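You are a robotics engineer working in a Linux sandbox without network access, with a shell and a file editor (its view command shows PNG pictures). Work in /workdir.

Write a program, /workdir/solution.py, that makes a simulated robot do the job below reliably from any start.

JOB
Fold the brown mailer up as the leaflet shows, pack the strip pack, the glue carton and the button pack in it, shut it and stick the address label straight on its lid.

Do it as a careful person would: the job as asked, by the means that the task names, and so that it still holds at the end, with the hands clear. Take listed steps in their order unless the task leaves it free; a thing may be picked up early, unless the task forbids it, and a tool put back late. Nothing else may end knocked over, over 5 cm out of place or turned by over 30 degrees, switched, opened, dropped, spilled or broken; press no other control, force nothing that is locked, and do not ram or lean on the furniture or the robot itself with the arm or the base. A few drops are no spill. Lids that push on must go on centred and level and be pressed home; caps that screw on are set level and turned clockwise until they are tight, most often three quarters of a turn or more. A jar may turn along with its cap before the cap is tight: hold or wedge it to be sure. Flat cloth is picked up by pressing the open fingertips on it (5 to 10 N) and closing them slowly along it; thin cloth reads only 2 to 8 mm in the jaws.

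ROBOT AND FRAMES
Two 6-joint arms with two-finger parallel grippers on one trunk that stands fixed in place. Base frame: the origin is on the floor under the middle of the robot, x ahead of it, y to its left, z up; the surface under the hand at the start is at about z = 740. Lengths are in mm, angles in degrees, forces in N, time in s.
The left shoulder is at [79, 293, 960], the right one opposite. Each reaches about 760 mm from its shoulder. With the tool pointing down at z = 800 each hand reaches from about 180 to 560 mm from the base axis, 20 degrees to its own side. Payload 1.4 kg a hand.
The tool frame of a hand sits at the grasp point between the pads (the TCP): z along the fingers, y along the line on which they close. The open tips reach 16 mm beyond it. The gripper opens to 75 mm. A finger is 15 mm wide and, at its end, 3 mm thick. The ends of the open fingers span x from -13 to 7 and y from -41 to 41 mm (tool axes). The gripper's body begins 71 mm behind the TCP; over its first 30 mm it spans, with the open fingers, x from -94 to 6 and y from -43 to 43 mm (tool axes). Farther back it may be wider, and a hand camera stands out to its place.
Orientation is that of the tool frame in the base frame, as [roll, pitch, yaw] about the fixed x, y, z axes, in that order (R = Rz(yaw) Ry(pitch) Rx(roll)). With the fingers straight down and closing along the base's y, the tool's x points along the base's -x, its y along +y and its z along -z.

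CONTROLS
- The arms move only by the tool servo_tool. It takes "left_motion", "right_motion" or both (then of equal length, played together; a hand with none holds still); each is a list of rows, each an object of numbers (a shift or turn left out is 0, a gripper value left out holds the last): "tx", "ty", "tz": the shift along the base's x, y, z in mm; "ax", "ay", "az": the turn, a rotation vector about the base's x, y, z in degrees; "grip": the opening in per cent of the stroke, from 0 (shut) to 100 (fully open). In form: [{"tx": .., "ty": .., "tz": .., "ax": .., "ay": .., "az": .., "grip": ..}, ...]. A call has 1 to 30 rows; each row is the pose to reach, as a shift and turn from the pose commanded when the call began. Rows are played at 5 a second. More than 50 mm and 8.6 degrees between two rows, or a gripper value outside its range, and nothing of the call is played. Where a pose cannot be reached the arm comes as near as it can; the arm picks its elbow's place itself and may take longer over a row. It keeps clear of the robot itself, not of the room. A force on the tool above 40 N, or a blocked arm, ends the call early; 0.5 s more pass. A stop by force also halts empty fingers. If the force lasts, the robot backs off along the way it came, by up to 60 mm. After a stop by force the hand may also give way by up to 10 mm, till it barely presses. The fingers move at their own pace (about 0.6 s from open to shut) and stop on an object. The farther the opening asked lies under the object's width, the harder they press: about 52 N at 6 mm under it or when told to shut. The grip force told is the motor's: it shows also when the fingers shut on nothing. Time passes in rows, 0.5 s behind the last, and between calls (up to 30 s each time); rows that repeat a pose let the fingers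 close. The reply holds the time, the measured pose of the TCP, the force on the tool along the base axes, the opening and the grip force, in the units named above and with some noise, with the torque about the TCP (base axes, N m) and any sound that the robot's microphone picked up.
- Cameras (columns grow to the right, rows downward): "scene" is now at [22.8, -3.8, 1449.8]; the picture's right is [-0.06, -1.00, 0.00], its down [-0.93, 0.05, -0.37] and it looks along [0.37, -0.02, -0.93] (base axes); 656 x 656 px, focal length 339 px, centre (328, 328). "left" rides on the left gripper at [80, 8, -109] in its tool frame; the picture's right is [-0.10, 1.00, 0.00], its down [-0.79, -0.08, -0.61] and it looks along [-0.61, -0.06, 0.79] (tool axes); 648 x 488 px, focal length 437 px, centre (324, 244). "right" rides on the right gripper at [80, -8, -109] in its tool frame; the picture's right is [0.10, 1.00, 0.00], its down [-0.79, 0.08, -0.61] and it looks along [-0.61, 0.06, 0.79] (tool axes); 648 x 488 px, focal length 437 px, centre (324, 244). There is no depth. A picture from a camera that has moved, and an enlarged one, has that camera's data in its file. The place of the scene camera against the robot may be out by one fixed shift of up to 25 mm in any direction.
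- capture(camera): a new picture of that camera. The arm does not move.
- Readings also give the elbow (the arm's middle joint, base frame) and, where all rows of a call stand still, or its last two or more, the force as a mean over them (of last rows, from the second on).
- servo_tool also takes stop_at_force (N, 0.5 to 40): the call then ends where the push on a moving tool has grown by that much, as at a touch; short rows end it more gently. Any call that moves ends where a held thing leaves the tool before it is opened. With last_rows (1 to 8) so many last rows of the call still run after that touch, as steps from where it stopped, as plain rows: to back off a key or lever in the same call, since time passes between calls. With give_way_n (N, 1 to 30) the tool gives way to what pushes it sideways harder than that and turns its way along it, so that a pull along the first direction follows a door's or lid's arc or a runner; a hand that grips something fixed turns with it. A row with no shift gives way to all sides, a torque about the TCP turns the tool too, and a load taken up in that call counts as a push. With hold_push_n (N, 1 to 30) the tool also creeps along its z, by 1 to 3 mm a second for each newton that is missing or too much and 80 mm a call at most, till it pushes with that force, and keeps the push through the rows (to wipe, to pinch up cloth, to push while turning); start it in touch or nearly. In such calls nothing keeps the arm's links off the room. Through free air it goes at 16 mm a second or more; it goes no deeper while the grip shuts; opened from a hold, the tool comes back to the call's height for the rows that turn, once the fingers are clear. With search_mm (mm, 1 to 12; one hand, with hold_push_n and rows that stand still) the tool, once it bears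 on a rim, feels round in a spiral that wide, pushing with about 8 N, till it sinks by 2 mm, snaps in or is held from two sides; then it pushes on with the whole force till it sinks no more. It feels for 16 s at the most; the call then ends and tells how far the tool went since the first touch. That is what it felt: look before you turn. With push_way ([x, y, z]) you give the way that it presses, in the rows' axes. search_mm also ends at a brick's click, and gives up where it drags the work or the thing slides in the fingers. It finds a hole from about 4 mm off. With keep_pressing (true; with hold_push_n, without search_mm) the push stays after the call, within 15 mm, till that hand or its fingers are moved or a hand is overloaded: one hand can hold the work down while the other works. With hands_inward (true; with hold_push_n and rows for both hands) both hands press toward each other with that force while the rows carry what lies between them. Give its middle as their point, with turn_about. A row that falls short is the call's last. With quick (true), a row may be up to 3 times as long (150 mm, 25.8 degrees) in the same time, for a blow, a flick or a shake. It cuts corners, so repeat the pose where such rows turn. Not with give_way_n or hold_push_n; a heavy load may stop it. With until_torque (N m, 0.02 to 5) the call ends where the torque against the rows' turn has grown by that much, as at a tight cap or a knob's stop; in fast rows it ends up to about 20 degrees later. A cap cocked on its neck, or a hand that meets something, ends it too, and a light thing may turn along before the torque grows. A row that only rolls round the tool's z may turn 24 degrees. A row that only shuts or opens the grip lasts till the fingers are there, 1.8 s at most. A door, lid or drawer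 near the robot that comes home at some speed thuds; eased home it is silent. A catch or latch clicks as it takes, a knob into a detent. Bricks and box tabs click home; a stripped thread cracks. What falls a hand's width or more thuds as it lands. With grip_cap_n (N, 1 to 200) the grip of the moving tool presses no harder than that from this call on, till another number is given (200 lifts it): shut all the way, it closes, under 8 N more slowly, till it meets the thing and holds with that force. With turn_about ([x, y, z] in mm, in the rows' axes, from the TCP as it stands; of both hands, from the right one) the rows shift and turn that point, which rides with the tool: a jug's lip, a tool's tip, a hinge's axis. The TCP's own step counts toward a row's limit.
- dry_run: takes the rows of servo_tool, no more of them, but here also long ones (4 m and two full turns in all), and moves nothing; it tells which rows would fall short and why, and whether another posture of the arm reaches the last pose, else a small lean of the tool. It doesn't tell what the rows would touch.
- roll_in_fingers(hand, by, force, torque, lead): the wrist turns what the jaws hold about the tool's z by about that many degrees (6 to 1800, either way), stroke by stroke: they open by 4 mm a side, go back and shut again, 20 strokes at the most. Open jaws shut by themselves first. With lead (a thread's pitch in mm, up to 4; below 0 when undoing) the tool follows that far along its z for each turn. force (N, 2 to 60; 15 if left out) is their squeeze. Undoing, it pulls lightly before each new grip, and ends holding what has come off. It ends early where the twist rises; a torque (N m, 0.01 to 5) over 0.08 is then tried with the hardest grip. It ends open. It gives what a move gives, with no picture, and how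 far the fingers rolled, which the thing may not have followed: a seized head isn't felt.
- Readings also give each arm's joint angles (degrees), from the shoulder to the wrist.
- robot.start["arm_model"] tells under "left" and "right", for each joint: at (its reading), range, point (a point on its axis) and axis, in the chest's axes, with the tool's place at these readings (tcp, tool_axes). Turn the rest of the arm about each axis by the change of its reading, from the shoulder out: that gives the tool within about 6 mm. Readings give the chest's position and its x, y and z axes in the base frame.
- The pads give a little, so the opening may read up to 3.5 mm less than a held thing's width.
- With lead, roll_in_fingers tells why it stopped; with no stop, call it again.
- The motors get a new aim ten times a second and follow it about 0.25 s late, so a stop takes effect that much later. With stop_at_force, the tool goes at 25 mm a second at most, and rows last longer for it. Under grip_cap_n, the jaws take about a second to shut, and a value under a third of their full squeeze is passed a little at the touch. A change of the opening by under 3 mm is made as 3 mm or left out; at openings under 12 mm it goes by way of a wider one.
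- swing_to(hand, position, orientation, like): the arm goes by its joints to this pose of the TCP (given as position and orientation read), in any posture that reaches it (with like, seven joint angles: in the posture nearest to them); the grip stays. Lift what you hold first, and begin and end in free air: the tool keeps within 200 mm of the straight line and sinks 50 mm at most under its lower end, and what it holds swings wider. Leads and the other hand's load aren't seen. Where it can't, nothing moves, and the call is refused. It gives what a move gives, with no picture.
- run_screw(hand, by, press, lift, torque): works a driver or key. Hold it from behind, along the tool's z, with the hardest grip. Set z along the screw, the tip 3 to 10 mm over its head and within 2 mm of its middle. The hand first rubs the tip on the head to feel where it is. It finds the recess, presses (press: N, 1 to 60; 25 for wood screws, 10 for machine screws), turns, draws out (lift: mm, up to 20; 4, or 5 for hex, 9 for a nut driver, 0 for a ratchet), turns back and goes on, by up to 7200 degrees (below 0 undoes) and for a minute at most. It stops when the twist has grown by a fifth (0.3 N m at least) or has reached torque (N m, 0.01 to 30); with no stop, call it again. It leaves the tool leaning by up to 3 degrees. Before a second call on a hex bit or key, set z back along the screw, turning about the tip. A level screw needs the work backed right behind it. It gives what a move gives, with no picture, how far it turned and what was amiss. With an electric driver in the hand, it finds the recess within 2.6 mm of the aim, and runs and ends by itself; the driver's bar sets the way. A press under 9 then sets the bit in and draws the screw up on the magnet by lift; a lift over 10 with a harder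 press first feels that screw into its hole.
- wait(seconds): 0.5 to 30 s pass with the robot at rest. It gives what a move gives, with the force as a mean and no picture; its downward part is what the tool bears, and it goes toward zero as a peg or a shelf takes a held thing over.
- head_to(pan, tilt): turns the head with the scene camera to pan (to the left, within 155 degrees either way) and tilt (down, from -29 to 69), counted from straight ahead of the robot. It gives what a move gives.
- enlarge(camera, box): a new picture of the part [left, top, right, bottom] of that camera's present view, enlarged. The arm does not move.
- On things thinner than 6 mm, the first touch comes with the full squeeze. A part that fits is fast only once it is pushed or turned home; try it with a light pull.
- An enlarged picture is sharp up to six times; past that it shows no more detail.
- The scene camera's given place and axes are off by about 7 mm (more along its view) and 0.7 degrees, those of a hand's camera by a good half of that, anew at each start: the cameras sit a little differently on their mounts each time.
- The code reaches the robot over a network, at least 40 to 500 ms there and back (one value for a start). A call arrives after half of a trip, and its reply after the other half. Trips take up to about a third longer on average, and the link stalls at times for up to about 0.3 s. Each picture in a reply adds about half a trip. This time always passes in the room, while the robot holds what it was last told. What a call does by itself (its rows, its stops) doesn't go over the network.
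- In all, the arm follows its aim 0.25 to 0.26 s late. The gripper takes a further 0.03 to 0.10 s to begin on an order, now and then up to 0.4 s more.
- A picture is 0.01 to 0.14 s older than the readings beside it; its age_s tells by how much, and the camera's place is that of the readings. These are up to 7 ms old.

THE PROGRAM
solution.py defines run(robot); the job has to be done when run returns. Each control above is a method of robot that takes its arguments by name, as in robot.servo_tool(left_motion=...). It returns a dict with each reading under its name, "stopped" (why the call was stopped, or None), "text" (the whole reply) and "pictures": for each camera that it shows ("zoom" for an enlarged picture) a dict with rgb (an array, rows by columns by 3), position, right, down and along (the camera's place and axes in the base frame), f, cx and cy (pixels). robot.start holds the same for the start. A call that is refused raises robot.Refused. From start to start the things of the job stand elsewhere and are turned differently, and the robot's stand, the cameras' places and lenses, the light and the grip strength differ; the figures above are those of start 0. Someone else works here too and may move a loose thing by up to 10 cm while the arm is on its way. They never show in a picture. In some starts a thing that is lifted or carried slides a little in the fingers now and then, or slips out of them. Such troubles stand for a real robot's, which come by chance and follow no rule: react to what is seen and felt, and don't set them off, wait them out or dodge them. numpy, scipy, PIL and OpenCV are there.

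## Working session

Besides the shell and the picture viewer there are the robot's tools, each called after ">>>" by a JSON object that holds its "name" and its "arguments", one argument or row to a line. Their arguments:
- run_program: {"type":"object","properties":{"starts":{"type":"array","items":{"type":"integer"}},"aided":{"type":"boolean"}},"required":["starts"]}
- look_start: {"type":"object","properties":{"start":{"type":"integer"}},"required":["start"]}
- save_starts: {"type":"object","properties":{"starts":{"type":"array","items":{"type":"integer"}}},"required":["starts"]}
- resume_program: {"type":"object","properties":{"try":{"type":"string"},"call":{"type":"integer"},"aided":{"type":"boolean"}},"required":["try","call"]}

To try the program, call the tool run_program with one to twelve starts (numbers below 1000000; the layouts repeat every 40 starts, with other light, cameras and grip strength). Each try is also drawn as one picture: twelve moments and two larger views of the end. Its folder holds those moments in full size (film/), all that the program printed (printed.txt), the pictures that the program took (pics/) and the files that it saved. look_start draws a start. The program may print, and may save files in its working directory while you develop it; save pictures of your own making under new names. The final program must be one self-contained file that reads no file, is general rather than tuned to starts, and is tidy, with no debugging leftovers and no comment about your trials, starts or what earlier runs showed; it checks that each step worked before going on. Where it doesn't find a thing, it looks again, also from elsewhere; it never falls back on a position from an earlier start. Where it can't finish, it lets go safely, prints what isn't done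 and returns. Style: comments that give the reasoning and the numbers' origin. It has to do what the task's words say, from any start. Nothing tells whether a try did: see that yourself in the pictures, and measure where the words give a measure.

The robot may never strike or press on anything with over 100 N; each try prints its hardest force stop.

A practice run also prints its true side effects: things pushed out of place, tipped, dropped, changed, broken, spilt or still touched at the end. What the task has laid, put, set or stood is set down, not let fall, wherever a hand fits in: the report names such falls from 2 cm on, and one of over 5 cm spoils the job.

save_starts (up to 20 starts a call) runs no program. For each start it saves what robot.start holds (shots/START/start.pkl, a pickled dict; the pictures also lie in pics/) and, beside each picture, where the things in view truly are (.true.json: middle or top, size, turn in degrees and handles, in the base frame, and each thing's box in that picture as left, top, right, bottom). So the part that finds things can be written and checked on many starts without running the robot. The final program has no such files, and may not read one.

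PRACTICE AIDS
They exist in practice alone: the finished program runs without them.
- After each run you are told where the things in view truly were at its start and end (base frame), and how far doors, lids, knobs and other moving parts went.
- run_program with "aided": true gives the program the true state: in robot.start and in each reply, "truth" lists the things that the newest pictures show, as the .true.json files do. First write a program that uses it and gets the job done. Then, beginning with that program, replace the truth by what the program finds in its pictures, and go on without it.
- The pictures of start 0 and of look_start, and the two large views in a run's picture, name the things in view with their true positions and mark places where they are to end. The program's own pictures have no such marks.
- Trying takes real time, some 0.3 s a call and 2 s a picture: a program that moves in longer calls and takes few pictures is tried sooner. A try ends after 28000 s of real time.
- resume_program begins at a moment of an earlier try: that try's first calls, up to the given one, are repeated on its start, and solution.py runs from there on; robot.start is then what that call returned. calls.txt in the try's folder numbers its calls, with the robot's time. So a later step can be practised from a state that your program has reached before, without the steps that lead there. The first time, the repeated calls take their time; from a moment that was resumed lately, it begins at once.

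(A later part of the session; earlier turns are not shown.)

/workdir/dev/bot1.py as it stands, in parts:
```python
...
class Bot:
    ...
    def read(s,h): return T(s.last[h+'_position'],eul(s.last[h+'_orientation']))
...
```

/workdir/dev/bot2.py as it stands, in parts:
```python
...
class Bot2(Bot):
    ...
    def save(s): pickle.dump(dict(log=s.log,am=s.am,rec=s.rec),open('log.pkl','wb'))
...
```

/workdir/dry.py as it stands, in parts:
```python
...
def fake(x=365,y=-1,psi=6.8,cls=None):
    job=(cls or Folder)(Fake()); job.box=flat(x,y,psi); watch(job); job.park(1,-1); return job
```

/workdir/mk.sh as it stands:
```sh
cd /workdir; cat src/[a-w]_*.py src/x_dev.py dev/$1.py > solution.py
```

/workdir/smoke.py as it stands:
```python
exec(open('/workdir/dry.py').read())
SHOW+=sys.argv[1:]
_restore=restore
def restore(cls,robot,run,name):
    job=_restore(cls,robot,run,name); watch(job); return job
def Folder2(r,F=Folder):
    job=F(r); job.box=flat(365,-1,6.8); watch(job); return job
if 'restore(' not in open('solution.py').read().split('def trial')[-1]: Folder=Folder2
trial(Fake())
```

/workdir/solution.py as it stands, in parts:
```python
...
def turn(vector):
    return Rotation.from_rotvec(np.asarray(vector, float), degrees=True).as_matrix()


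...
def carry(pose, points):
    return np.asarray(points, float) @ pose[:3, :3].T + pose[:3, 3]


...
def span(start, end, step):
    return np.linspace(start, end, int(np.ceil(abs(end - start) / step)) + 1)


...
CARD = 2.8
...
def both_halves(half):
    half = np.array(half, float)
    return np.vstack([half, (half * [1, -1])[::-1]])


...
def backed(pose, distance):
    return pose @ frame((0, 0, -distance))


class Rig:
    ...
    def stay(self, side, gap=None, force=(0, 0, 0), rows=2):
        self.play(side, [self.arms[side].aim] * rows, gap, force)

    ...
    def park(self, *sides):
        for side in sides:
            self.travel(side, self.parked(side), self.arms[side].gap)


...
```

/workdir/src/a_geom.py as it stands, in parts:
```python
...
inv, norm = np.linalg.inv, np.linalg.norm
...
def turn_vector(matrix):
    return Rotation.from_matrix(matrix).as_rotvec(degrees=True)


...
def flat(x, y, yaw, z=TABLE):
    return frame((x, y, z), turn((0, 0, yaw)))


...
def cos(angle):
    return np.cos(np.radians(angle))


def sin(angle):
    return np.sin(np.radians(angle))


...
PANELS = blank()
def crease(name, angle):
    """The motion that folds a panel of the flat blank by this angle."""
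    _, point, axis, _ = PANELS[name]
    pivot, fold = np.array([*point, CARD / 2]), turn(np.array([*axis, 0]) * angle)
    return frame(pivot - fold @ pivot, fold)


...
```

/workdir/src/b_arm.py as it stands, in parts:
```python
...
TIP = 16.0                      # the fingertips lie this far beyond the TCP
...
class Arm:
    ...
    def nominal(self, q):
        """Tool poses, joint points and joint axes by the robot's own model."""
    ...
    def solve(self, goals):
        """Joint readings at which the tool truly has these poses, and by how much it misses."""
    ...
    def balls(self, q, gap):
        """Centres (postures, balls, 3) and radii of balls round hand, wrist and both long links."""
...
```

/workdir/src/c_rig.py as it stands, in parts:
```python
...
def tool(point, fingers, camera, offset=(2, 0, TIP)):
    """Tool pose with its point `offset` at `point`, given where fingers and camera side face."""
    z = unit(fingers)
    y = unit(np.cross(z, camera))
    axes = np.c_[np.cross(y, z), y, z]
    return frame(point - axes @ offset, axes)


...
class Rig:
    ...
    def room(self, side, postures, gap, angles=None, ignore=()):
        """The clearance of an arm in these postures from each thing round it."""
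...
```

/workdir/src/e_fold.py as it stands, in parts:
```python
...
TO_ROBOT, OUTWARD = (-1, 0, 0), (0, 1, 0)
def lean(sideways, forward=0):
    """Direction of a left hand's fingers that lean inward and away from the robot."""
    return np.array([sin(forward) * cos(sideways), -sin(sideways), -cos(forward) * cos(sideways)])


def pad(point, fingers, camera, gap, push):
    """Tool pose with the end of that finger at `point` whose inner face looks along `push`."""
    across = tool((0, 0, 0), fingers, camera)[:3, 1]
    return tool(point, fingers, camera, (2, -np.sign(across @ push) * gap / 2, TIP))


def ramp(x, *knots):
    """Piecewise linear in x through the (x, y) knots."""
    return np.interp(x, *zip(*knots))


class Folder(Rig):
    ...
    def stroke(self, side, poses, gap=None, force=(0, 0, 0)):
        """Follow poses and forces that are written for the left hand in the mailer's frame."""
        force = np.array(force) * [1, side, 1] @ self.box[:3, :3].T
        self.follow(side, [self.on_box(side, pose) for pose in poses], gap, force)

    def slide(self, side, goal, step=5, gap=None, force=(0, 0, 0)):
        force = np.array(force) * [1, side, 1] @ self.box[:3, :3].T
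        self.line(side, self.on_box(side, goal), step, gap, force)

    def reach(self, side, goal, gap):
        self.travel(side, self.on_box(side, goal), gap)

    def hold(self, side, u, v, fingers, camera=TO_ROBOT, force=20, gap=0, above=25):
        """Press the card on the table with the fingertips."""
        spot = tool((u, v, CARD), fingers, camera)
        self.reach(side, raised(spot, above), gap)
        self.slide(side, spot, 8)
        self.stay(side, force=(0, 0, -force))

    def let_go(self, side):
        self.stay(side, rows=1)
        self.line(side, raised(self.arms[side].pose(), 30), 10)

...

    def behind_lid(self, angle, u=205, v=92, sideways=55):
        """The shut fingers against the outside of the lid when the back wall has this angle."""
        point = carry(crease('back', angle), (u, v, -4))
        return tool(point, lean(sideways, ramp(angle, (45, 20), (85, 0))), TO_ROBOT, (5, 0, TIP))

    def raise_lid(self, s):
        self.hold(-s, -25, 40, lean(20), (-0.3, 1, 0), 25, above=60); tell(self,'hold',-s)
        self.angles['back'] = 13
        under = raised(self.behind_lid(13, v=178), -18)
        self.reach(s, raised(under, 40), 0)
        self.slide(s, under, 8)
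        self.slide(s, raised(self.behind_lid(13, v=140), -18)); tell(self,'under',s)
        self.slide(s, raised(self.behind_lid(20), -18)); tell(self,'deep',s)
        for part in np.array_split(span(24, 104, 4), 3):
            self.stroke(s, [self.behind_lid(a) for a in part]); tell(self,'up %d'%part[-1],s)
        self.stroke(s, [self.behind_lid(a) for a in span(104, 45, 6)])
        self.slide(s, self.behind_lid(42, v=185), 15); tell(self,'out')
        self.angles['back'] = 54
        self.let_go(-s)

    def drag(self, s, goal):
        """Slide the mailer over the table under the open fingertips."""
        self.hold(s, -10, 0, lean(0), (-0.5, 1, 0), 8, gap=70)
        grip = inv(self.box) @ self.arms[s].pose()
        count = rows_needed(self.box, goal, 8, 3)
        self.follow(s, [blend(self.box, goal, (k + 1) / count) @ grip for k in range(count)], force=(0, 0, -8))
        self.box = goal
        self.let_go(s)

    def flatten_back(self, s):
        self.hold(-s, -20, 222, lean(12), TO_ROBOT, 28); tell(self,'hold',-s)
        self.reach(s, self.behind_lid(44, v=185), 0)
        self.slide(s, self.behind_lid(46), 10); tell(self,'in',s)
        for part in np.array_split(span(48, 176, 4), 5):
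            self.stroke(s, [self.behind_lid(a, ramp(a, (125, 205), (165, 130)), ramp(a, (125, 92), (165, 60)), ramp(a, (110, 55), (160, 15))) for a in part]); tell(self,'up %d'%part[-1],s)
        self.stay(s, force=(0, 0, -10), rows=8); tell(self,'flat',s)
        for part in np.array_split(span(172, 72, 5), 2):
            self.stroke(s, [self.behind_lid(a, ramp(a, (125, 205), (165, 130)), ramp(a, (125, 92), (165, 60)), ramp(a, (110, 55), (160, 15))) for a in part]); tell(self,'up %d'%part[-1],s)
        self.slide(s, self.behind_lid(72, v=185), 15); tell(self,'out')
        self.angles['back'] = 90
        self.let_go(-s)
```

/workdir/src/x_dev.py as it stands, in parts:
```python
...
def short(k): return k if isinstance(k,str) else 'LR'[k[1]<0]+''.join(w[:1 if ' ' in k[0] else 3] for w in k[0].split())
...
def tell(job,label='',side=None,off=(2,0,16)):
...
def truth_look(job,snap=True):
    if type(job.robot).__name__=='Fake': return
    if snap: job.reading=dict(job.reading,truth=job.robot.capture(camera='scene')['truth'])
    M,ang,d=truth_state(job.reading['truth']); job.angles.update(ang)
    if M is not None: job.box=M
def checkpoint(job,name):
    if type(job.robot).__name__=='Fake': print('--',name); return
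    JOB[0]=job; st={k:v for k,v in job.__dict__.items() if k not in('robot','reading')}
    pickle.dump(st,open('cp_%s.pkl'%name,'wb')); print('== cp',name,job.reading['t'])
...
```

>>> {"name": "resume_program", "arguments": {
  "try": "026_start36",
  "call": 44,
  "aided": true
}}

```text
start 36: the program ran to its end; ended at 180 s after 41 calls; force stops 0; side effects: none; picture: runs/027_start36/film.png
truly, at the start (base frame, mm): brown mailer middle [365.0, -1.0, 741.0], turned -83.0 degrees; strip pack middle [617.0, 342.0, 757.0], turned -90.0 degrees; brown mailer inside top [369.0, 0.0, 743.0], turned -83.0 degrees; glue carton middle [542.0, 343.0, 757.0], turned -90.0 degrees; button pack middle [467.0, 343.0, 757.0], turned -90.0 degrees; address label middle [374.0, -343.0, 815.0], turned -82.0 degrees; brown mailer right front ear middle [280.0, -147.0, 741.0], turned to -0.0 degrees (shut 90.0, open 0.0); brown mailer right outer wall middle [382.0, -145.0, 741.0], turned to 0.0 degrees (shut 90.0, open 0.0); brown mailer front wall middle [263.0, -13.0, 741.0], turned to 0.0 degrees (shut 90.0, open 0.0); brown mailer right wall top middle [387.0, -184.0, 741.0], turned to 0.0 degrees (shut 90.0, open 0.0); brown mailer right inner wall middle [391.0, -223.0, 741.0], turned to 0.0 degrees (shut 90.0, open 0.0); brown mailer right back ear middle [482.0, -123.0, 741.0], turned to 0.0 degrees (shut 90.0, open 0.0); brown mailer back wall middle [467.0, 11.0, 741.0], turned to -0.0 degrees (shut 90.0, open 0.0); brown mailer left front ear middle [248.0, 121.0, 741.0], turned to -0.0 degrees (shut 90.0, open 0.0); label feeder middle [406.0, -338.0, 777.0], turned -82.0 degrees; brown mailer left outer wall middle [348.0, 143.0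, 741.0], turned to 0.0 degrees (shut 90.0, open 0.0)
truly, at the end (base frame, mm): brown mailer middle [374.0, -6.0, 742.0], turned -88.0 degrees; strip pack middle [617.0, 342.0, 757.0], turned -90.0 degrees; brown mailer inside top [378.0, -6.0, 743.0], turned -88.0 degrees; glue carton middle [542.0, 343.0, 757.0], turned -90.0 degrees; button pack middle [467.0, 343.0, 757.0], turned -90.0 degrees; address label middle [374.0, -343.0, 815.0], turned -82.0 degrees; label feeder middle [406.0, -338.0, 777.0], turned -82.0 degrees; brown mailer right inner wall middle [383.0, -230.0, 742.0], turned to 0.2 degrees (shut 90.0, open 0.0); brown mailer left inner wall middle [365.0, 218.0, 742.0], turned to -0.0 degrees (shut 90.0, open 0.0); brown mailer right wall top middle [382.0, -191.0, 742.0], turned to -0.2 degrees (shut 90.0, open 0.0); brown mailer left wall top middle [366.0, 178.0, 742.0], turned to -0.1 degrees (shut 90.0, open 0.0); brown mailer right front ear middle [278.0, -145.0, 742.0], turned to -0.0 degrees (shut 90.0, open 0.0); order picking board middle [542.0, 343.0, 744.0], turned -90.0 degrees; brown mailer right outer wall middle [380.0, -151.0, 742.0], turned to 0.0 degrees (shut 90.0, open 0.0); brown mailer left outer wall middle [368.0, 139.0, 742.0], turned to 0.1 degrees (shut 90.0, open 0.0); brown mailer left front ear middle [267.0, 124.0, 742.0], turned to 0.1 degrees (shut 90.0, open 0.0)
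truly, parts that move: brown mailer right front ear turns from 90 (shut) to 0 (open) degrees: -0 at the start, -0 to -0 on the way, -0 at the end; brown mailer right outer wall turns from 90 (shut) to 0 (open) degrees: 0 at the start, 0 to 2.5 on the way, 0 at the end; brown mailer front wall turns from 90 (shut) to 0 (open) degrees: 0 at the start, -0.2 to 7.7 on the way, 1 at the end; brown mailer right wall top turns from 90 (shut) to 0 (open) degrees: 0 at the start, -0.2 to 0 on the way, -0.2 at the end; brown mailer right inner wall turns from 90 (shut) to 0 (open) degrees: 0 at the start, -0.1 to 0.2 on the way, 0.2 at the end; brown mailer right back ear turns from 90 (shut) to 0 (open) degrees: 0 at the start, 0 to 0.1 on the way, 0.1 at the end; brown mailer back wall turns from 90 (shut) to 0 (open) degrees: -0 at the start, -0 to 60.6 on the way, 18.9 at the end; brown mailer left front ear turns from 90 (shut) to 0 (open) degrees: -0 at the start, -0.1 to 0.1 on the way, 0.1 at the end
95 hold [-11.4  -1.6  -7.4] box[365.2  -0.4   6.6   0. ]
103 under [0.4 1.1 1.6]
106 deep [ 11.9  23.4 -13. ] box[369.4  -4.    3.5   0. ] Lwin=6 Rout=0 back=18
109 up 48 [  1.5   5.8 -14.7] box[371.4  -5.4   2.3   0. ] Lwin=48 back=35 lid=2
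111 up 76 [ 10.3  11.1 -17. ] Lwin=46 back=61 lid=4 Lout=0
113 up 104 [  1.5   5.1 -10. ] back=26 Lwin=34
118 out  back=23
== cp raised 124.3
135 dragged  box[374.   -6.4   2.5   0. ] lid=-1
143 hold [-4.9 -6.  -7.6]
149 in [ 4.5  5.1 -4.9] Lwin=85 back=13
151 up 72 [-0.7  0.6 -6.7] Lwin=42 back=19
154 up 100 [-2.   0.8 -6.1]
156 up 128 [-3.2  1.3 -5.3]
158 up 152 [-1.6  0.1  0.6]
160 up 176 [0.3 1.2 0.4]
162 flat [ -1.1   7.8 -10.1]
166 up 122 [-2.9  2.2 -4.1]
168 up 72 [-0.9  2.   1. ]
171 out 
179 end 
== cp back 179.4
```

```bash
cd /workdir; cat > film.py <<'E'
import sys,glob
from PIL import Image
run=sorted(glob.glob('runs/%s*'%sys.argv[1]))[-1]; fs=sorted(glob.glob(run+'/film/*')); idx=[int(a) for a in sys.argv[2:]] or range(len(fs))
ims=[Image.open(fs[i]).convert('RGB').crop((210,50,430,270)).resize((330,330),Image.LANCZOS) for i in idx]
n=min(4,len(ims)); W=Image.new('RGB',(330*n,330*((len(ims)+n-1)//n)))
for k,i in enumerate(ims): W.paste(i,(k%n*330,k//n*330))
W.save('v/m.png'); print([fs[i].split('/')[-1] for i in idx])
E
python3 film.py 027 1 2 3 4 5 6 7 8
```

```text
['01_20s.png', '02_31s.png', '03_48s.png', '04_65s.png', '05_77s.png', '06_93s.png', '07_106s.png', '08_125s.png']
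```

View /workdir/v/m.png

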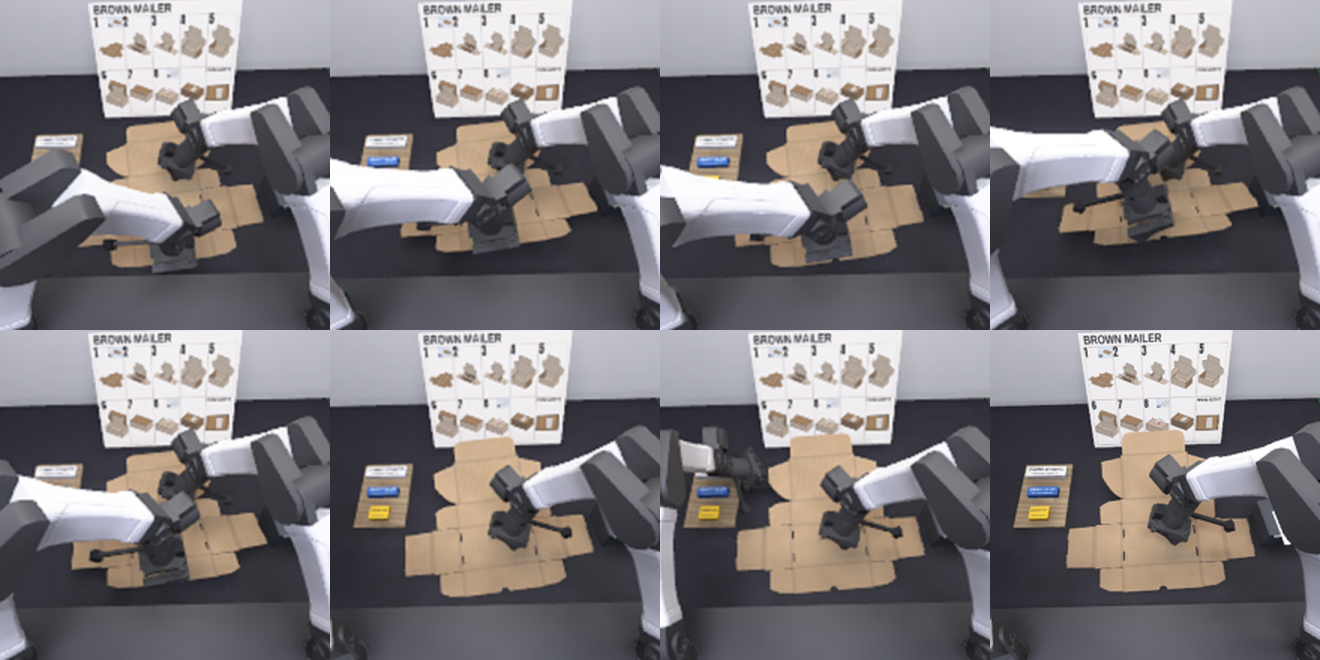

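```bash
cd /workdir
cat > t1.py <<'E'
exec(open('dry.py').read())
job=fake(); A=job.arms[1]
def pose(a,w,t,cam,u=205,v=135):
    g=tool((u,v,1.4),(sin(t),-cos(t),0),(cam,0,0),(0,0,TIP))
    return crease('back',a)@crease(('wing',1),w)@g
aa=np.arange(15,171,10.)
for cam in (-1,1):
  for t in (15,0,-15,-30):
    for xc,yc in ((320,0),(365,0),(365,-70),(365,80)):
        ws=np.arange(-50,51,10.); M=flat(xc,yc,0); s=''
        for a in aa:
            P=[M@pose(a,w,t,cam) for w in ws]; q,m=A.solve(P); C,r=A.balls(q,0)
            ok=(m<1)&(np.minimum(q-A.limits[0],A.limits[1]-q).min(1)>8)&((C[...,2]-r)[:,r>5].min(1)>748)
            s+='%4d'%ws[ok][np.argmin(abs(ws[ok]))] if ok.any() else '   .'
        print('%2d %3d %d %3d'%(cam,t,xc,yc),s)
E
python3 t1.py
```

```text
-1  15 320   0   10  10  20  20  40   .   .   .   .   .   .   .   .   .   .   .
-1  15 365   0   10  10  10  20  30   .   .   .   .   .   .   .   .   .   .   .
-1  15 365 -70   10  10  10  20  30   .   .   .   .   .   .   .   .   .   .   .
-1  15 365  80   20  20  20  20  30   .   .   .   .   .   .   .   .   .   .   .
-1   0 320   0   20  20  20  20  20  20  20   .   .   .   .   .   .   .   .   .
-1   0 365   0   20  20  20  20  20  20  20   .   .   .   .   .   .   .   .   .
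-1   0 365 -70   10  10  10  10  10  10  10  10   .   .   .   .   . -10 -10   .
-1   0 365  80   30  20  20  20  20  20  30   .   .   .   .   .   .   .   .   .
-1 -15 320   0   30  20  20  10  10   0   0   0   0   0   0   0   .   .   .   .
-1 -15 365   0    .  30  20  10  10  10   0   0   0   0   0   0   0   .   .   .
-1 -15 365 -70    .  30  20  10   0   0   0   0   0   0   0   0 -10 -10 -20   .
-1 -15 365  80    .  40  30  20  20  10  10  10  10  20   .   .   .   .   .   .
-1 -30 320   0    .   .  30  20  10   0   0   0   0   0   0 -10 -20   .   .   .
-1 -30 365   0    .   .  50  30  20  10   0   0   0   0   0   0 -10 -20   .   .
-1 -30 365 -70    .   .   .  20  10   0   0   0   0   0   0   0   0 -20 -30 -40
-1 -30 365  80    .   .   .  40  20  20  10   0   0   0  10  10   .   .   .   .
 1  15 320   0    .   .   .   .   .   .   .   .   .   .   .   .   .   . -30 -30
 1  15 365   0    .   .   .   .   .   .   .   .   .   .   .   .   .   . -30 -30
 1  15 365 -70    .   .   .   .   .   .   .   .   .   .   .   .   .   . -30 -30
 1  15 365  80    .   .   .   .   .   .   .   .   .   .   .   .   .   .   . -30
 1   0 320   0    .   .   .   .   .   .   .   .   .   .   . -10 -10 -10 -20 -20
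 1   0 365   0    .   .   .   .   .   .   .   .   .   .   .   . -10 -10 -20 -20
 1   0 365 -70    .   .   .   .   .   .   .   .   .   .   . -20 -20 -20 -20 -20
 1   0 365  80    .   .   .   .   .   .   .   .   .   .   .   .   . -30 -20 -20
 1 -15 320   0    .   .   .   .   .   0   0   0   0   0   0   0   0 -10 -10 -20
 1 -15 365   0    .   .   .   .   .   .   0   0   0   0   0   0   0 -10 -10 -20
 1 -15 365 -70    .   .   .   .   .   .   . -10 -10 -10 -10 -10   0 -10 -10 -20
 1 -15 365  80    .   .   .   .   .  10  10  10   0   0   0   0   0 -10 -10 -20
 1 -30 320   0    .   .   .   .  10   0   0   0   0   0   0   0   0 -10 -20 -40
 1 -30 365   0    .   .   .   .  10  10   0   0   0   0   0   0   0   0 -10 -20
 1 -30 365 -70    .   .   .   .   .   0   0   0   0   0   0   0   0 -10 -20 -30
 1 -30 365  80    .   .   .   .  20  10  10   0   0   0   0   0   0   0 -10 -10
```

```bash
cd /workdir; python3 - <<'E'
s=open('src/e_fold.py').read()
a=s.index('    def behind_lid')
s=s[:a]+'''    def raise_lid(self, s, top=120):
        """Slip one finger under a wing and roll the hand with the lid until the wall is past upright."""
        def fork(a, out=0, drop=0):
            slope, t = ramp(a, (13, 25), (50, 15), (90, 5)), ramp(a, (20, 10), (90, -22))
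            fingers = (sin(t) * cos(slope), -cos(t) * cos(slope), -sin(slope))
            grip = pad((205, 112, -drop), fingers, TO_ROBOT, 60, (0, 0, 1))
            return crease('back', a) @ backed(grip, out)

        self.hold(-s, -45, 60, lean(30, 5), (-0.3, 1, 0), 25, above=60); tell(self,'hold',-s)
        self.angles['back'] = 13
        self.reach(s, fork(13, 80, 27), 60)
        self.slide(s, fork(13, 0, 27), 8); tell(self,'under',s)
        self.slide(s, fork(16), 6); tell(self,'touch',s)
        for part in np.array_split(span(20, top, 4), 4):
            self.stroke(s, [fork(a) for a in part], force=[(-2 * sin(a), 0, 2 * cos(a)) for a in part]); tell(self,'up %d'%part[-1],s)
        self.stroke(s, [fork(a) for a in span(top, 60, 6)] + [fork(60, 0, 20)]); tell(self,'down',s)
        self.slide(s, fork(60, 80, 20), 15); tell(self,'out')
        self.angles['back'] = 62
        self.let_go(-s)

    def flatten_back(self, s):
        def behind(a, out=0, drop=0):
            upright = min(a, 90)
            point = carry(crease('back', a), (165, 92, -drop))
            sideways = ramp(a, (60, 72), (95, 55), (165, 15))
            fingers = turn((0, 94 - upright, 0)) @ lean(sideways) if a < 0 else turn((0, 90 - upright + 4, 0)) @ lean(sideways)
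            return backed(tool(point, fingers, (-sin(upright), 0, cos(upright)), (7, 0, TIP)), out)

        self.hold(-s, -20, 222, lean(12), (-0.3, 1, 0), 28); tell(self,'hold',-s)
        self.reach(s, behind(60, 90, 12), 0)
        self.slide(s, behind(60, 0, 12), 10); tell(self,'in',s)
        for part in np.array_split(span(62, 176, 4), 5):
            self.stroke(s, [behind(a) for a in part], force=[(-ramp(a, (70, 0), (110, 1.8), (170, 0)), 0, -ramp(a, (90, 0), (125, 2.7))) for a in part]); tell(self,'up %d'%part[-1],s)
        self.stay(s, force=(0, 0, -8), rows=8); tell(self,'flat',s)
        for part in np.array_split(span(172, 78, 5), 2):
            self.stroke(s, [behind(a) for a in part]); tell(self,'up %d'%part[-1],s)
        self.slide(s, behind(78, 90), 15); tell(self,'out')
        self.angles['back'] = 90
        self.let_go(-s)
'''
s=s.replace("turn((0, 94 - upright, 0)) @ lean(sideways) if a < 0 else turn((0, 90 - upright + 4, 0)) @ lean(sideways)","turn((0, 94 - upright, 0)) @ lean(sideways)")
open('src/e_fold.py','w').write(s)
s=open('src/x_dev.py').read()
s=s.replace("    if M is not None: job.box=M","    if M is not None: job.box=M\n    if 'brown mailer' not in str(job.reading['truth']): print('no truth')")
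open('src/x_dev.py','w').write(s)
E
cat > dev/f1.py <<'E'
def trial(robot):
    job=restore(Folder,robot,'026_start36','creased'); job.box=flat(365.2,-.4,6.6)
    job.raise_lid(1); job.park(1); truth_look(job); checkpoint(job,'raised')
    job.flatten_back(1); job.park(1,-1); truth_look(job); tell(job,'end'); checkpoint(job,'back')
E
sh mk.sh f1; python3 smoke.py; grep -n "def raise_lid\|def flatten_back" solution.py
```

```text
494 L 6   {'plate': '28@5', 'PLATE': '23@5'}
495 L 12   {'plate': '28@0', 'PLATE': '24@0'}
-- raised
480:    def raise_lid(self, s, top=120):
500:    def flatten_back(self, s):Traceback (most recent call last):
  File "/workdir/smoke.py", line 9, in <module>
    trial(Fake())
    ~~~~~^^^^^^^^
  File "<string>", line 575, in trial
  File "<string>", line 509, in flatten_back
  File "<string>", line 440, in reach
  File "<string>", line 378, in travel
sol.Failed: the left arm cannot reach its work
```

```bash
cd /workdir; python3 - <<'E'
s=open('src/e_fold.py').read()
s=s.replace("(165, 92, -drop))","(165, 92 + out, -drop))").replace("return backed(tool(point, fingers, (-sin(upright), 0, cos(upright)), (7, 0, TIP)), out)","return tool(point, fingers, (-sin(upright), 0, cos(upright)), (7, 0, TIP))")
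s=s.replace("behind(60, 90, 12)","behind(60, 70, 10)").replace("behind(60, 0, 12)","behind(60, 0, 10)").replace("behind(78, 90)","behind(78, 75)")
open('src/e_fold.py','w').write(s)
E
sh mk.sh f1; python3 smoke.py; python3 - <<'E'
exec(open('dry.py').read())
job=fake(); A=job.arms[1]
for xc in (340,365,390):
 for a in (60,70):
  for cam in (1,-1):
    s=''
    for sw in (85,75,65,55,45):
      for e in (4,-10):
        P=[flat(xc,0,0)@tool(carry(crease('back',a),(165,v,-10)),turn((0,90+e-a,0))@lean(sw),(-sin(a)*cam,0,cos(a)*cam),(7,0,TIP)) for v in (92,160)]
        q,m=A.solve(P); s+=' %3d'%(-m.max() if m.max()>1 else np.minimum(q-A.limits[0],A.limits[1]-q).min())
    print(xc,a,cam,s)
E
```

```text
494 L 6   {'plate': '28@5', 'PLATE': '23@5'}
495 L 12   {'plate': '28@0', 'PLATE': '24@0'}
-- raised
340 60 1  -107 -83 -91  -4 -99   6 -42   6 -64   3
340 60 -1  -260 -263 -244 -208 -223 -185 -209 -172 -192 -163
340 70 1  -82 -47 -10  12   3  22  -1  24 -16  23
340 70 -1  -299 -280 -250 -214 -226 -187 -209 -171 -196 -161
365 60 1  -95 -72 -49 -53 -54 -44 -65 -50 -74 -15
365 60 -1  -247 -251 -232 -206 -215 -184 -197 -172 -180 -164
365 70 1  -96 -74 -54   9 -48  16 -68  18 -36  17
365 70 -1  -288 -273 -248 -211 -225 -186 -209 -172 -197 -162
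390 60 1  -30 -16 -53 -22 -62 -24 -69 -30 -77 -37
390 60 -1  -232 -237 -215 -204 -198 -183 -180 -172 -167 -165
390 70 1  -90 -59 -21 -14 -28   7 -38   8 -48   6
390 70 -1  -276 -267 -246 -209 -224 -185 -209 -172 -197 -163Traceback (most recent call last):
  File "/workdir/smoke.py", line 9, in <module>
    trial(Fake())
    ~~~~~^^^^^^^^
  File "<string>", line 575, in trial
  File "<string>", line 509, in flatten_back
  File "<string>", line 440, in reach
  File "<string>", line 378, in travel
sol.Failed: the left arm cannot reach its work
```

```bash
cd /workdir; python3 - <<'E'
s=open('src/e_fold.py').read()
a=s.index("            upright = min(a, 90)"); b=s.index("        self.hold(-s, -20, 222")
s=s[:a]+'''            point = carry(crease('back', a), (165, 92 + out, -drop))
            return tool(point, lean(ramp(a, (60, 62), (95, 55), (165, 15)), 4), TO_ROBOT, (7, 0, TIP))

'''+s[b:]
s=s.replace("behind(60, 70, 10)","behind(45, 75)").replace("behind(60, 0, 10)","behind(45)").replace("span(62, 176, 4)","span(48, 176, 4)")
open('src/e_fold.py','w').write(s)
E
sh mk.sh f1; python3 smoke.py
```

```text
494 L 6   {'plate': '28@5', 'PLATE': '23@5'}
495 L 12   {'plate': '28@0', 'PLATE': '24@0'}
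-- raised
506 L 26  J4=2@5 {}
-- back
```

>>> {"name": "resume_program", "arguments": {
  "try": "026_start36",
  "call": 44,
  "aided": true
}}

```text
start 36: the program ran to its end; ended at 170 s after 35 calls; force stops 0; side effects: none; picture: runs/028_start36/film.png
truly, at the start (base frame, mm): brown mailer middle [365.0, -1.0, 741.0], turned -83.0 degrees; strip pack middle [617.0, 342.0, 757.0], turned -90.0 degrees; brown mailer inside top [369.0, 0.0, 743.0], turned -83.0 degrees; glue carton middle [542.0, 343.0, 757.0], turned -90.0 degrees; button pack middle [467.0, 343.0, 757.0], turned -90.0 degrees; address label middle [374.0, -343.0, 815.0], turned -82.0 degrees; brown mailer right front ear middle [280.0, -147.0, 741.0], turned to -0.0 degrees (shut 90.0, open 0.0); brown mailer right outer wall middle [382.0, -145.0, 741.0], turned to 0.0 degrees (shut 90.0, open 0.0); brown mailer front wall middle [263.0, -13.0, 741.0], turned to 0.0 degrees (shut 90.0, open 0.0); brown mailer right wall top middle [387.0, -184.0, 741.0], turned to 0.0 degrees (shut 90.0, open 0.0); brown mailer right inner wall middle [391.0, -223.0, 741.0], turned to 0.0 degrees (shut 90.0, open 0.0); brown mailer right back ear middle [482.0, -123.0, 741.0], turned to 0.0 degrees (shut 90.0, open 0.0); brown mailer back wall middle [467.0, 11.0, 741.0], turned to -0.0 degrees (shut 90.0, open 0.0); brown mailer left front ear middle [248.0, 121.0, 741.0], turned to -0.0 degrees (shut 90.0, open 0.0); label feeder middle [406.0, -338.0, 777.0], turned -82.0 degrees; brown mailer left outer wall middle [348.0, 143.0, 741.0], turned to 0.0 degrees (shut 90.0, open 0.0)
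truly, at the end (base frame, mm): brown mailer middle [349.0, 3.0, 742.0], turned -75.0 degrees; strip pack middle [617.0, 342.0, 757.0], turned -90.0 degrees; brown mailer inside top [353.0, 4.0, 743.0], turned -75.0 degrees; glue carton middle [542.0, 343.0, 757.0], turned -90.0 degrees; button pack middle [467.0, 343.0, 757.0], turned -90.0 degrees; address label middle [374.0, -343.0, 815.0], turned -82.0 degrees; label feeder middle [406.0, -339.0, 777.0], turned -82.0 degrees; brown mailer left inner wall middle [292.0, 220.0, 743.0], turned to 1.0 degrees (shut 90.0, open 0.0); brown mailer left wall top middle [302.0, 182.0, 742.0], turned to 1.0 degrees (shut 90.0, open 0.0); brown mailer right inner wall middle [406.0, -214.0, 741.0], turned to 0.5 degrees (shut 90.0, open 0.0); brown mailer left lid wing middle [482.0, 166.0, 835.0], turned to 14.7 degrees (shut 90.0, open 0.0); brown mailer right front ear middle [285.0, -153.0, 743.0], turned to 1.3 degrees (shut 90.0, open 0.0); brown mailer left back ear middle [405.0, 157.0, 764.0], turned to 0.2 degrees (shut 90.0, open 0.0); brown mailer right wall top middle [396.0, -176.0, 742.0], turned to -0.6 degrees (shut 90.0, open 0.0); brown mailer left outer wall middle [312.0, 143.0, 742.0], turned to 0.0 degrees (shut 90.0, open 0.0); order picking board middle [542.0, 343.0, 744.0], turned -90.0 degrees
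truly, parts that move: brown mailer right front ear turns from 90 (shut) to 0 (open) degrees: -0 at the start, -0 to 3 on the way, 1.3 at the end; brown mailer right outer wall turns from 90 (shut) to 0 (open) degrees: 0 at the start, 0 to 3.6 on the way, 0 at the end; brown mailer front wall turns from 90 (shut) to 0 (open) degrees: 0 at the start, 0 to 1.9 on the way, 0.8 at the end; brown mailer right wall top turns from 90 (shut) to 0 (open) degrees: 0 at the start, -0.6 to 2.8 on the way, -0.6 at the end; brown mailer right inner wall turns from 90 (shut) to 0 (open) degrees: 0 at the start, -0.1 to 2.3 on the way, 0.5 at the end; brown mailer right back ear turns from 90 (shut) to 0 (open) degrees: 0 at the start, -0.5 to 0.4 on the way, -0.5 at the end; brown mailer back wall turns from 90 (shut) to 0 (open) degrees: -0 at the start, -0 to 92.8 on the way, 39.4 at the end; brown mailer left front ear turns from 90 (shut) to 0 (open) degrees: -0 at the start, -0.1 to 0.1 on the way, 0 at the end
95 hold [-14.6  -4.4  -6.9] box[365.2  -0.4   6.6   0. ]
102 under [0.1 0.4 1.5]
104 touch [-5.6  1.1 -8.5] Lwin=3 back=19
106 up 44 [-7.8 -1.  -8. ] Lwin=13 lid=3 back=40
108 up 72 [-6.1  0.5 -7.6] box[364.   -0.2   6.9   2. ] Lwin=9 lid=4 back=66
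110 up 96 [-7.7  2.4 -7.7] box[361.6   0.8   8.2   0. ] Lwin=5 Rout=0 back=93 Lout=0
112 up 120 [13.   9.2  1.7] box[349.3   3.5  14.7   0. ] Lwin=36 lid=3
116 down [-3.6  2.2 -4.6] Lwin=15 lid=1 back=46
118 out  back=42
== cp raised 125.2
132 hold [-9.4 -0.7 -7.6]
139 in [-3.7  3.7 -4. ] box[349.4   2.9  14.8   5. ] Lwin=17 Rout=4 Rfe=3
141 up 72 [ 3.9  3.7 -6.1] Rinn=2 Rtop=2 Rout=2 Rfe=1 back=57
143 up 100 [-9.   3.4 -5.9] box[349.4   2.   14.8   7. ] Lwin=20
145 up 128 [-12.9   9.5 -10.3] box[349.3   3.   14.7   0. ] Rtop=-1 Rout=-0
147 up 152 [-8.1 10.9 -9. ]
149 up 176 [-4.  10.2 -7. ]
152 flat [-2.9 11.4 -9.4]
155 up 127 [ 0.3  2.3 -1.4] back=39
158 up 78 [-1.2  0.5 -1.3] Lwin=15
159 out 
169 end 
== cp back 169.3
```

```bash
cd /workdir
python3 - <<'E'
s=open('src/e_fold.py').read()
s=s.replace("self.hold(-s, -45, 60, lean(30, 5), (-0.3, 1, 0), 25, above=60)","self.hold(-s, -22, 0, lean(18, 24), (-0.3, 1, 0), 32, above=60)")
s=s.replace("grip = pad((205, 112, -drop)","grip = pad((ramp(a, (13, 210), (14, 210)), 112, -drop)")
s=s.replace("self.hold(-s, -20, 222, lean(12), (-0.3, 1, 0), 28)","self.hold(-s, 0, 222, lean(12), (-0.3, 1, 0), 32)")
s=s.replace("np.array_split(span(20, top, 4), 4)","np.array_split(span(20, top, 4), 6)")
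open('src/e_fold.py','w').write(s)
open('dry.py','a').write('''
def near(job,side,limit=25,**angles):
    a={TNI.get(k,k):v for k,v in angles.items()}; A=job.arms[side]
    return {short(k):int(v[0]) for k,v in job.room(side,[A.aim],A.gap,a).items() if v[0]<limit and k not in('table','floor')}
TNI={short(k):k for k in PANELS}
''')
E
sh mk.sh f1; python3 smoke.py; python3 - <<'E'
exec(open('dry.py').read())
job=fake(); job.hold(-1,-45,60,lean(30,5),(-.3,1,0)); print([near(job,-1,back=a) for a in (100,110,120)])
job=fake(); job.hold(-1,-22,0,lean(18,24),(-.3,1,0)); print([near(job,-1,back=a,lid=4) for a in (110,120,125)])
job=fake(); job.hold(-1,0,222,lean(12),(-.3,1,0)); print([near(job,-1,back=a,lid=4) for a in (120,140,160,175)])
E
```

```text
494 L 4  J3=4@3 {'PLATE': '26@3'}
495 L 12   {'PLATE': '28@0'}
-- raised
506 L 26  J4=2@5 {}
-- back
[{'front': 17, 'lid': 4, 'tuck': 4, 'Rwin': 4}, {'front': 17, 'lid': -28, 'tuck': -30, 'Rwin': -24}, {'front': 17, 'lid': -23, 'tuck': -19, 'Rwin': -18}]
[{'lid': 12, 'tuck': 2}, {'lid': -8, 'tuck': -38}, {'lid': -11, 'tuck': -29}]
[{'Rbe': 9, 'Rwin': -5, 'Rinn': 0}, {'Rbe': 20, 'Rwin': 12, 'Rinn': 0}, {'Rinn': 0}, {'Rinn': 0}]
```

```bash
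cd /workdir; python3 - <<'E'
s=open('src/e_fold.py').read()
a=s.index('    def raise_lid')
s=s[:a]+'''    def raise_lid(self, s):
        """Slip one finger under a wing and roll the hand with the lid until the wall is past upright."""
        def fork(a, out=0, drop=0, gap=60):
            slope = ramp(a, (13, 25), (50, 15), (90, 5), (120, 0), (140, -15))
            t = ramp(a, (20, 10), (90, -28))
            fingers = (sin(t) * cos(slope), -cos(t) * cos(slope), -sin(slope))
            grip = pad((205, 112, -drop), fingers, TO_ROBOT, gap, (0, 0, 1))
            return crease('back', a) @ backed(grip, out)

        def behind(a, out=0, drop=0):
            point = carry(crease('back', a), (160, 85 + out, -drop))
            return tool(point, lean(ramp(a, (100, 55), (150, 25)), 4), TO_ROBOT, (7, 0, TIP))

        self.hold(-s, -22, 0, lean(18, 24), (-0.3, 1, 0), 30, above=60); tell(self,'hold',-s)
        self.angles['back'] = 13
        self.reach(s, fork(13, 80, 27), 60)
        self.slide(s, fork(13, 0, 27), 8); tell(self,'under',s)
        arc = span(13, 98, 4)
        self.stroke(s, [fork(a) for a in arc], force=[(-1.5 * sin(a), 0, 1.5 * cos(a)) for a in arc]); tell(self,'up',s)
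        gaps = [48, 36, 24, 12, 0, 0]
        self.stroke(s, [fork(98, gap=max(gap, CARD)) for gap in gaps], gaps); tell(self,'pinched %.1f'%self.reading['left_finger_gap'],s)
        self.angles['back'] = 98
        self.let_go(-s); tell(self,'free',s)
        self.reach(-s, behind(140, 110, 30), 0)
        for part in np.array_split(span(98, 140, 3), 3):
            self.stroke(s, [fork(a, gap=CARD) for a in part], force=(0, 0, -3)); tell(self,'up %d'%part[-1],s)
        self.angles['back'] = 135
        self.slide(-s, behind(140, 0, 30), 12)
        self.slide(-s, behind(140), 6, force=(0, 0, -3)); tell(self,'taken',-s)
        self.stay(s, gap=30, rows=3); tell(self,'opened',s)
        self.slide(s, fork(140, 75, 13, 30), 12); tell(self,'out',s)
        for part in np.array_split(span(140, 176, 4), 2):
            self.stroke(-s, [behind(a) for a in part], force=(0, 0, -3)); tell(self,'up %d'%part[-1],-s)
        self.stay(-s, force=(0, 0, -8), rows=10); tell(self,'flat',-s)
        for part in np.array_split(span(172, 78, 5), 3):
            self.stroke(-s, [behind(a) for a in part]); tell(self,'up %d'%part[-1],-s)
        self.slide(-s, behind(78, 85), 15); tell(self,'out')
        self.angles['back'] = 90
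'''
open('src/e_fold.py','w').write(s)
E
cat > dev/f1.py <<'E'
def trial(robot):
    job=restore(Folder,robot,'026_start36','creased'); job.box=flat(365.2,-.4,6.6)
    job.obstacles['feeder']=(flat(406,-338,8),both_halves([(-60,60),(60,60)]),75)
    job.raise_lid(1); job.park(1,-1); truth_look(job); tell(job,'end'); checkpoint(job,'back')
E
sh mk.sh f1; python3 smoke.py feeder; grep -n "def raise_lid" solution.py
```

```text
505 L 5   {'PLATE': '23@4'}
510 L 7  J6=4@6 {'plate': '24@5', 'PLATE': '21@2'}
574 L 20  J6=4@0 {'plate': '25@0'}
-- back
480:    def raise_lid(self, s):
```

>>> {"name": "resume_program", "arguments": {
  "try": "026_start36",
  "call": 44,
  "aided": true
}}

```text
start 36: the program ran to its end; ended at 97 s after 3 calls; force stops 0; side effects: ml box is still touched; picture: runs/029_start36/film.png
truly, at the start (base frame, mm): brown mailer middle [365.0, -1.0, 741.0], turned -83.0 degrees; strip pack middle [617.0, 342.0, 757.0], turned -90.0 degrees; brown mailer inside top [369.0, 0.0, 743.0], turned -83.0 degrees; glue carton middle [542.0, 343.0, 757.0], turned -90.0 degrees; button pack middle [467.0, 343.0, 757.0], turned -90.0 degrees; address label middle [374.0, -343.0, 815.0], turned -82.0 degrees; brown mailer right front ear middle [280.0, -147.0, 741.0], turned to -0.0 degrees (shut 90.0, open 0.0); brown mailer right outer wall middle [382.0, -145.0, 741.0], turned to 0.0 degrees (shut 90.0, open 0.0); brown mailer front wall middle [263.0, -13.0, 741.0], turned to 0.0 degrees (shut 90.0, open 0.0); brown mailer right wall top middle [387.0, -184.0, 741.0], turned to 0.0 degrees (shut 90.0, open 0.0); brown mailer right inner wall middle [391.0, -223.0, 741.0], turned to 0.0 degrees (shut 90.0, open 0.0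); brown mailer right back ear middle [482.0, -123.0, 741.0], turned to 0.0 degrees (shut 90.0, open 0.0); brown mailer back wall middle [467.0, 11.0, 741.0], turned to -0.0 degrees (shut 90.0, open 0.0); brown mailer left front ear middle [248.0, 121.0, 741.0], turned to -0.0 degrees (shut 90.0, open 0.0); label feeder middle [406.0, -338.0, 777.0], turned -82.0 degrees; brown mailer left outer wall middle [348.0, 143.0, 741.0], turned to 0.0 degrees (shut 90.0, open 0.0)
truly, at the end (base frame, mm): brown mailer middle [366.0, 0.0, 741.0], turned -84.0 degrees; strip pack middle [617.0, 342.0, 757.0], turned -90.0 degrees; brown mailer inside top [370.0, 0.0, 743.0], turned -84.0 degrees; glue carton middle [542.0, 343.0, 757.0], turned -90.0 degrees; button pack middle [467.0, 343.0, 757.0], turned -90.0 degrees; brown mailer front wall middle [264.0, -12.0, 742.0], turned to 1.2 degrees (shut 90.0, open 0.0); brown mailer back wall middle [467.0, 11.0, 751.0], turned to 15.0 degrees (shut 90.0, open 0.0); brown mailer right outer wall middle [382.0, -144.0, 742.0], turned to 0.3 degrees (shut 90.0, open 0.0); brown mailer right front ear middle [280.0, -146.0, 742.0], turned to -0.0 degrees (shut 90.0, open 0.0); brown mailer left outer wall middle [350.0, 144.0, 742.0], turned to 0.2 degrees (shut 90.0, open 0.0); brown mailer left front ear middle [250.0, 123.0, 742.0], turned to -0.1 degrees (shut 90.0, open 0.0); brown mailer right wall top middle [386.0, -184.0, 742.0], turned to -0.1 degrees (shut 90.0, open 0.0); brown mailer right back ear middle [481.0, -123.0, 751.0], turned to 0.1 degrees (shut 90.0, open 0.0); brown mailer left back ear middle [451.0, 145.0, 751.0], turned to 0.0 degrees (shut 90.0, open 0.0); brown mailer left wall top middle [345.0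, 183.0, 742.0], turned to -0.1 degrees (shut 90.0, open 0.0); brown mailer right inner wall middle [391.0, -223.0, 742.0], turned to -0.1 degrees (shut 90.0, open 0.0)
truly, parts that move: brown mailer right front ear turns from 90 (shut) to 0 (open) degrees: -0 at the start, -0 to -0 on the way, -0 at the end; brown mailer right outer wall turns from 90 (shut) to 0 (open) degrees: 0 at the start, 0 to 0.8 on the way, 0.3 at the end; brown mailer front wall turns from 90 (shut) to 0 (open) degrees: 0 at the start, 0 to 1.2 on the way, 1.2 at the end; brown mailer right wall top turns from 90 (shut) to 0 (open) degrees: 0 at the start, -0.1 to 0 on the way, -0.1 at the end; brown mailer right inner wall turns from 90 (shut) to 0 (open) degrees: 0 at the start, -0.1 to 0 on the way, -0.1 at the end; brown mailer right back ear turns from 90 (shut) to 0 (open) degrees: 0 at the start, 0 to 0.1 on the way, 0.1 at the end; brown mailer back wall turns from 90 (shut) to 0 (open) degrees: -0 at the start, -0 to 15.3 on the way, 15 at the end; brown mailer left front ear turns from 90 (shut) to 0 (open) degrees: -0 at the start, -0.1 to -0 on the way, -0.1 at the end
FAILED Failed('the right arm was stopped on its way') [574, 493, 447, 343, 328]
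stopped in row 6 (right hand): the arm was blocked (hand on something outside); the commanded pose is now the measured one ['left_force: [-0.6, -0.1, 0.4]', 'left_joint angles: [-18.2, 6.3, 0.0, 105.9, 70.1, 90.3, -18.6]', 'right_force: [1.1, -2.1, 6.2]', 'right_joint angles: [53.6, 29.3, 0.0, 127.3, -11.0, 91.6, -28.8]', "right joints allow a turn about the tool's z of: [150.0, -90.0]", 'stops so far: 1', 'stopped in row 6 (right hand): the arm was blocked (hand on something outside); the commanded pose is now the measured one']
```

```bash
cd /workdir; python3 - <<'E'
exec(open('dry.py').read())
for u,v,l,f in ((108,35,(30,10),25),(-45,60,(30,5),25),(-20,222,(12,0),28),(50,35,(30,0),25),(-22,0,(18,24),30),(-22,0,(18,24),22),(-30,0,(22,10),25),(-40,0,(25,10),25),(-40,0,(10,15),25),(-40,-20,(0,15),25)):
    job=fake(); job.hold(-1,u,v,lean(*l),(-.3,1,0),f); A=job.arms[-1]; d=A.ordered-A.aim; P=A.nominal([A.aim,A.ordered])[0]
    print(u,v,l,f,d,round(norm(P[0,:3,3]-P[1,:3,3])),round(norm(turn_vector(P[0,:3,:3]@P[1,:3,:3].T))),near(job,-1,40,back=98,lid=4))
E
```

```text
108 35 (30, 10) 25 [ 0.4 10.   6.   7.8  4.9 -0.9] 154 24 {'back': -4, 'lid': -4, 'tuck': -11, 'Rbe': -2, 'Rwin': 15}
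-45 60 (30, 5) 25 [ 0.4  7.4  4.7  5.9  5.5 -1.5] 106 18 {'front': 17, 'lid': 2, 'tuck': 2, 'Rfe': 32, 'Rwin': 3, 'Rout': 35}
-20 222 (12, 0) 28 [ 0.4  7.4  4.3 -2.9 -1.4 -1.4] 69 9 {'Rbe': 27, 'Rwin': 12, 'Rout': 30, 'Rtop': 25, 'Rinn': 0}
50 35 (30, 0) 25 [ 0.4  9.   5.2  2.4  6.8 -2. ] 118 17 {'back': -8, 'lid': -15, 'tuck': -14, 'Rbe': 17, 'Rwin': -8}
-22 0 (18, 24) 30 [ 0.4  9.8  6.4 15.  -3.9  1.4] 174 31 {'front': 30}
-22 0 (18, 24) 22 [ 0.4  7.5  5.  10.7 -2.6  0.8] 133 23 {'front': 30}
-30 0 (22, 10) 25 [ 0.4  8.3  5.3  7.5  0.4 -0.6] 124 21 {'front': 30, 'lid': 9, 'tuck': 8}
-40 0 (25, 10) 25 [ 0.4  8.2  5.3  8.6  1.5 -0.7] 127 22 {'front': 21, 'lid': 19, 'tuck': 17}
-40 0 (10, 15) 25 [ 0.4  8.1  5.   4.6 -3.4  0.3] 110 18 {'front': 20, 'lid': 39, 'tuck': 38}
-40 -20 (0, 15) 25 [ 0.4  8.3  4.7 -0.9 -6.5  0.6] 97 14 {'front': 21}
```

```bash
cd /workdir; sed -i "s/self.hold(-s, -22, 0, lean(18, 24), (-0.3, 1, 0), 30, above=60)/self.hold(-s, -35, 0, lean(10, 15), (-0.3, 1, 0), 27, above=60)/" src/e_fold.py; sh mk.sh f1; python3 smoke.py feeder
```

```text
505 L 5   {'PLATE': '23@4'}
510 L 7  J6=4@6 {'plate': '24@5', 'PLATE': '21@2'}
574 L 20  J6=4@0 {'plate': '25@0'}
-- back
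```

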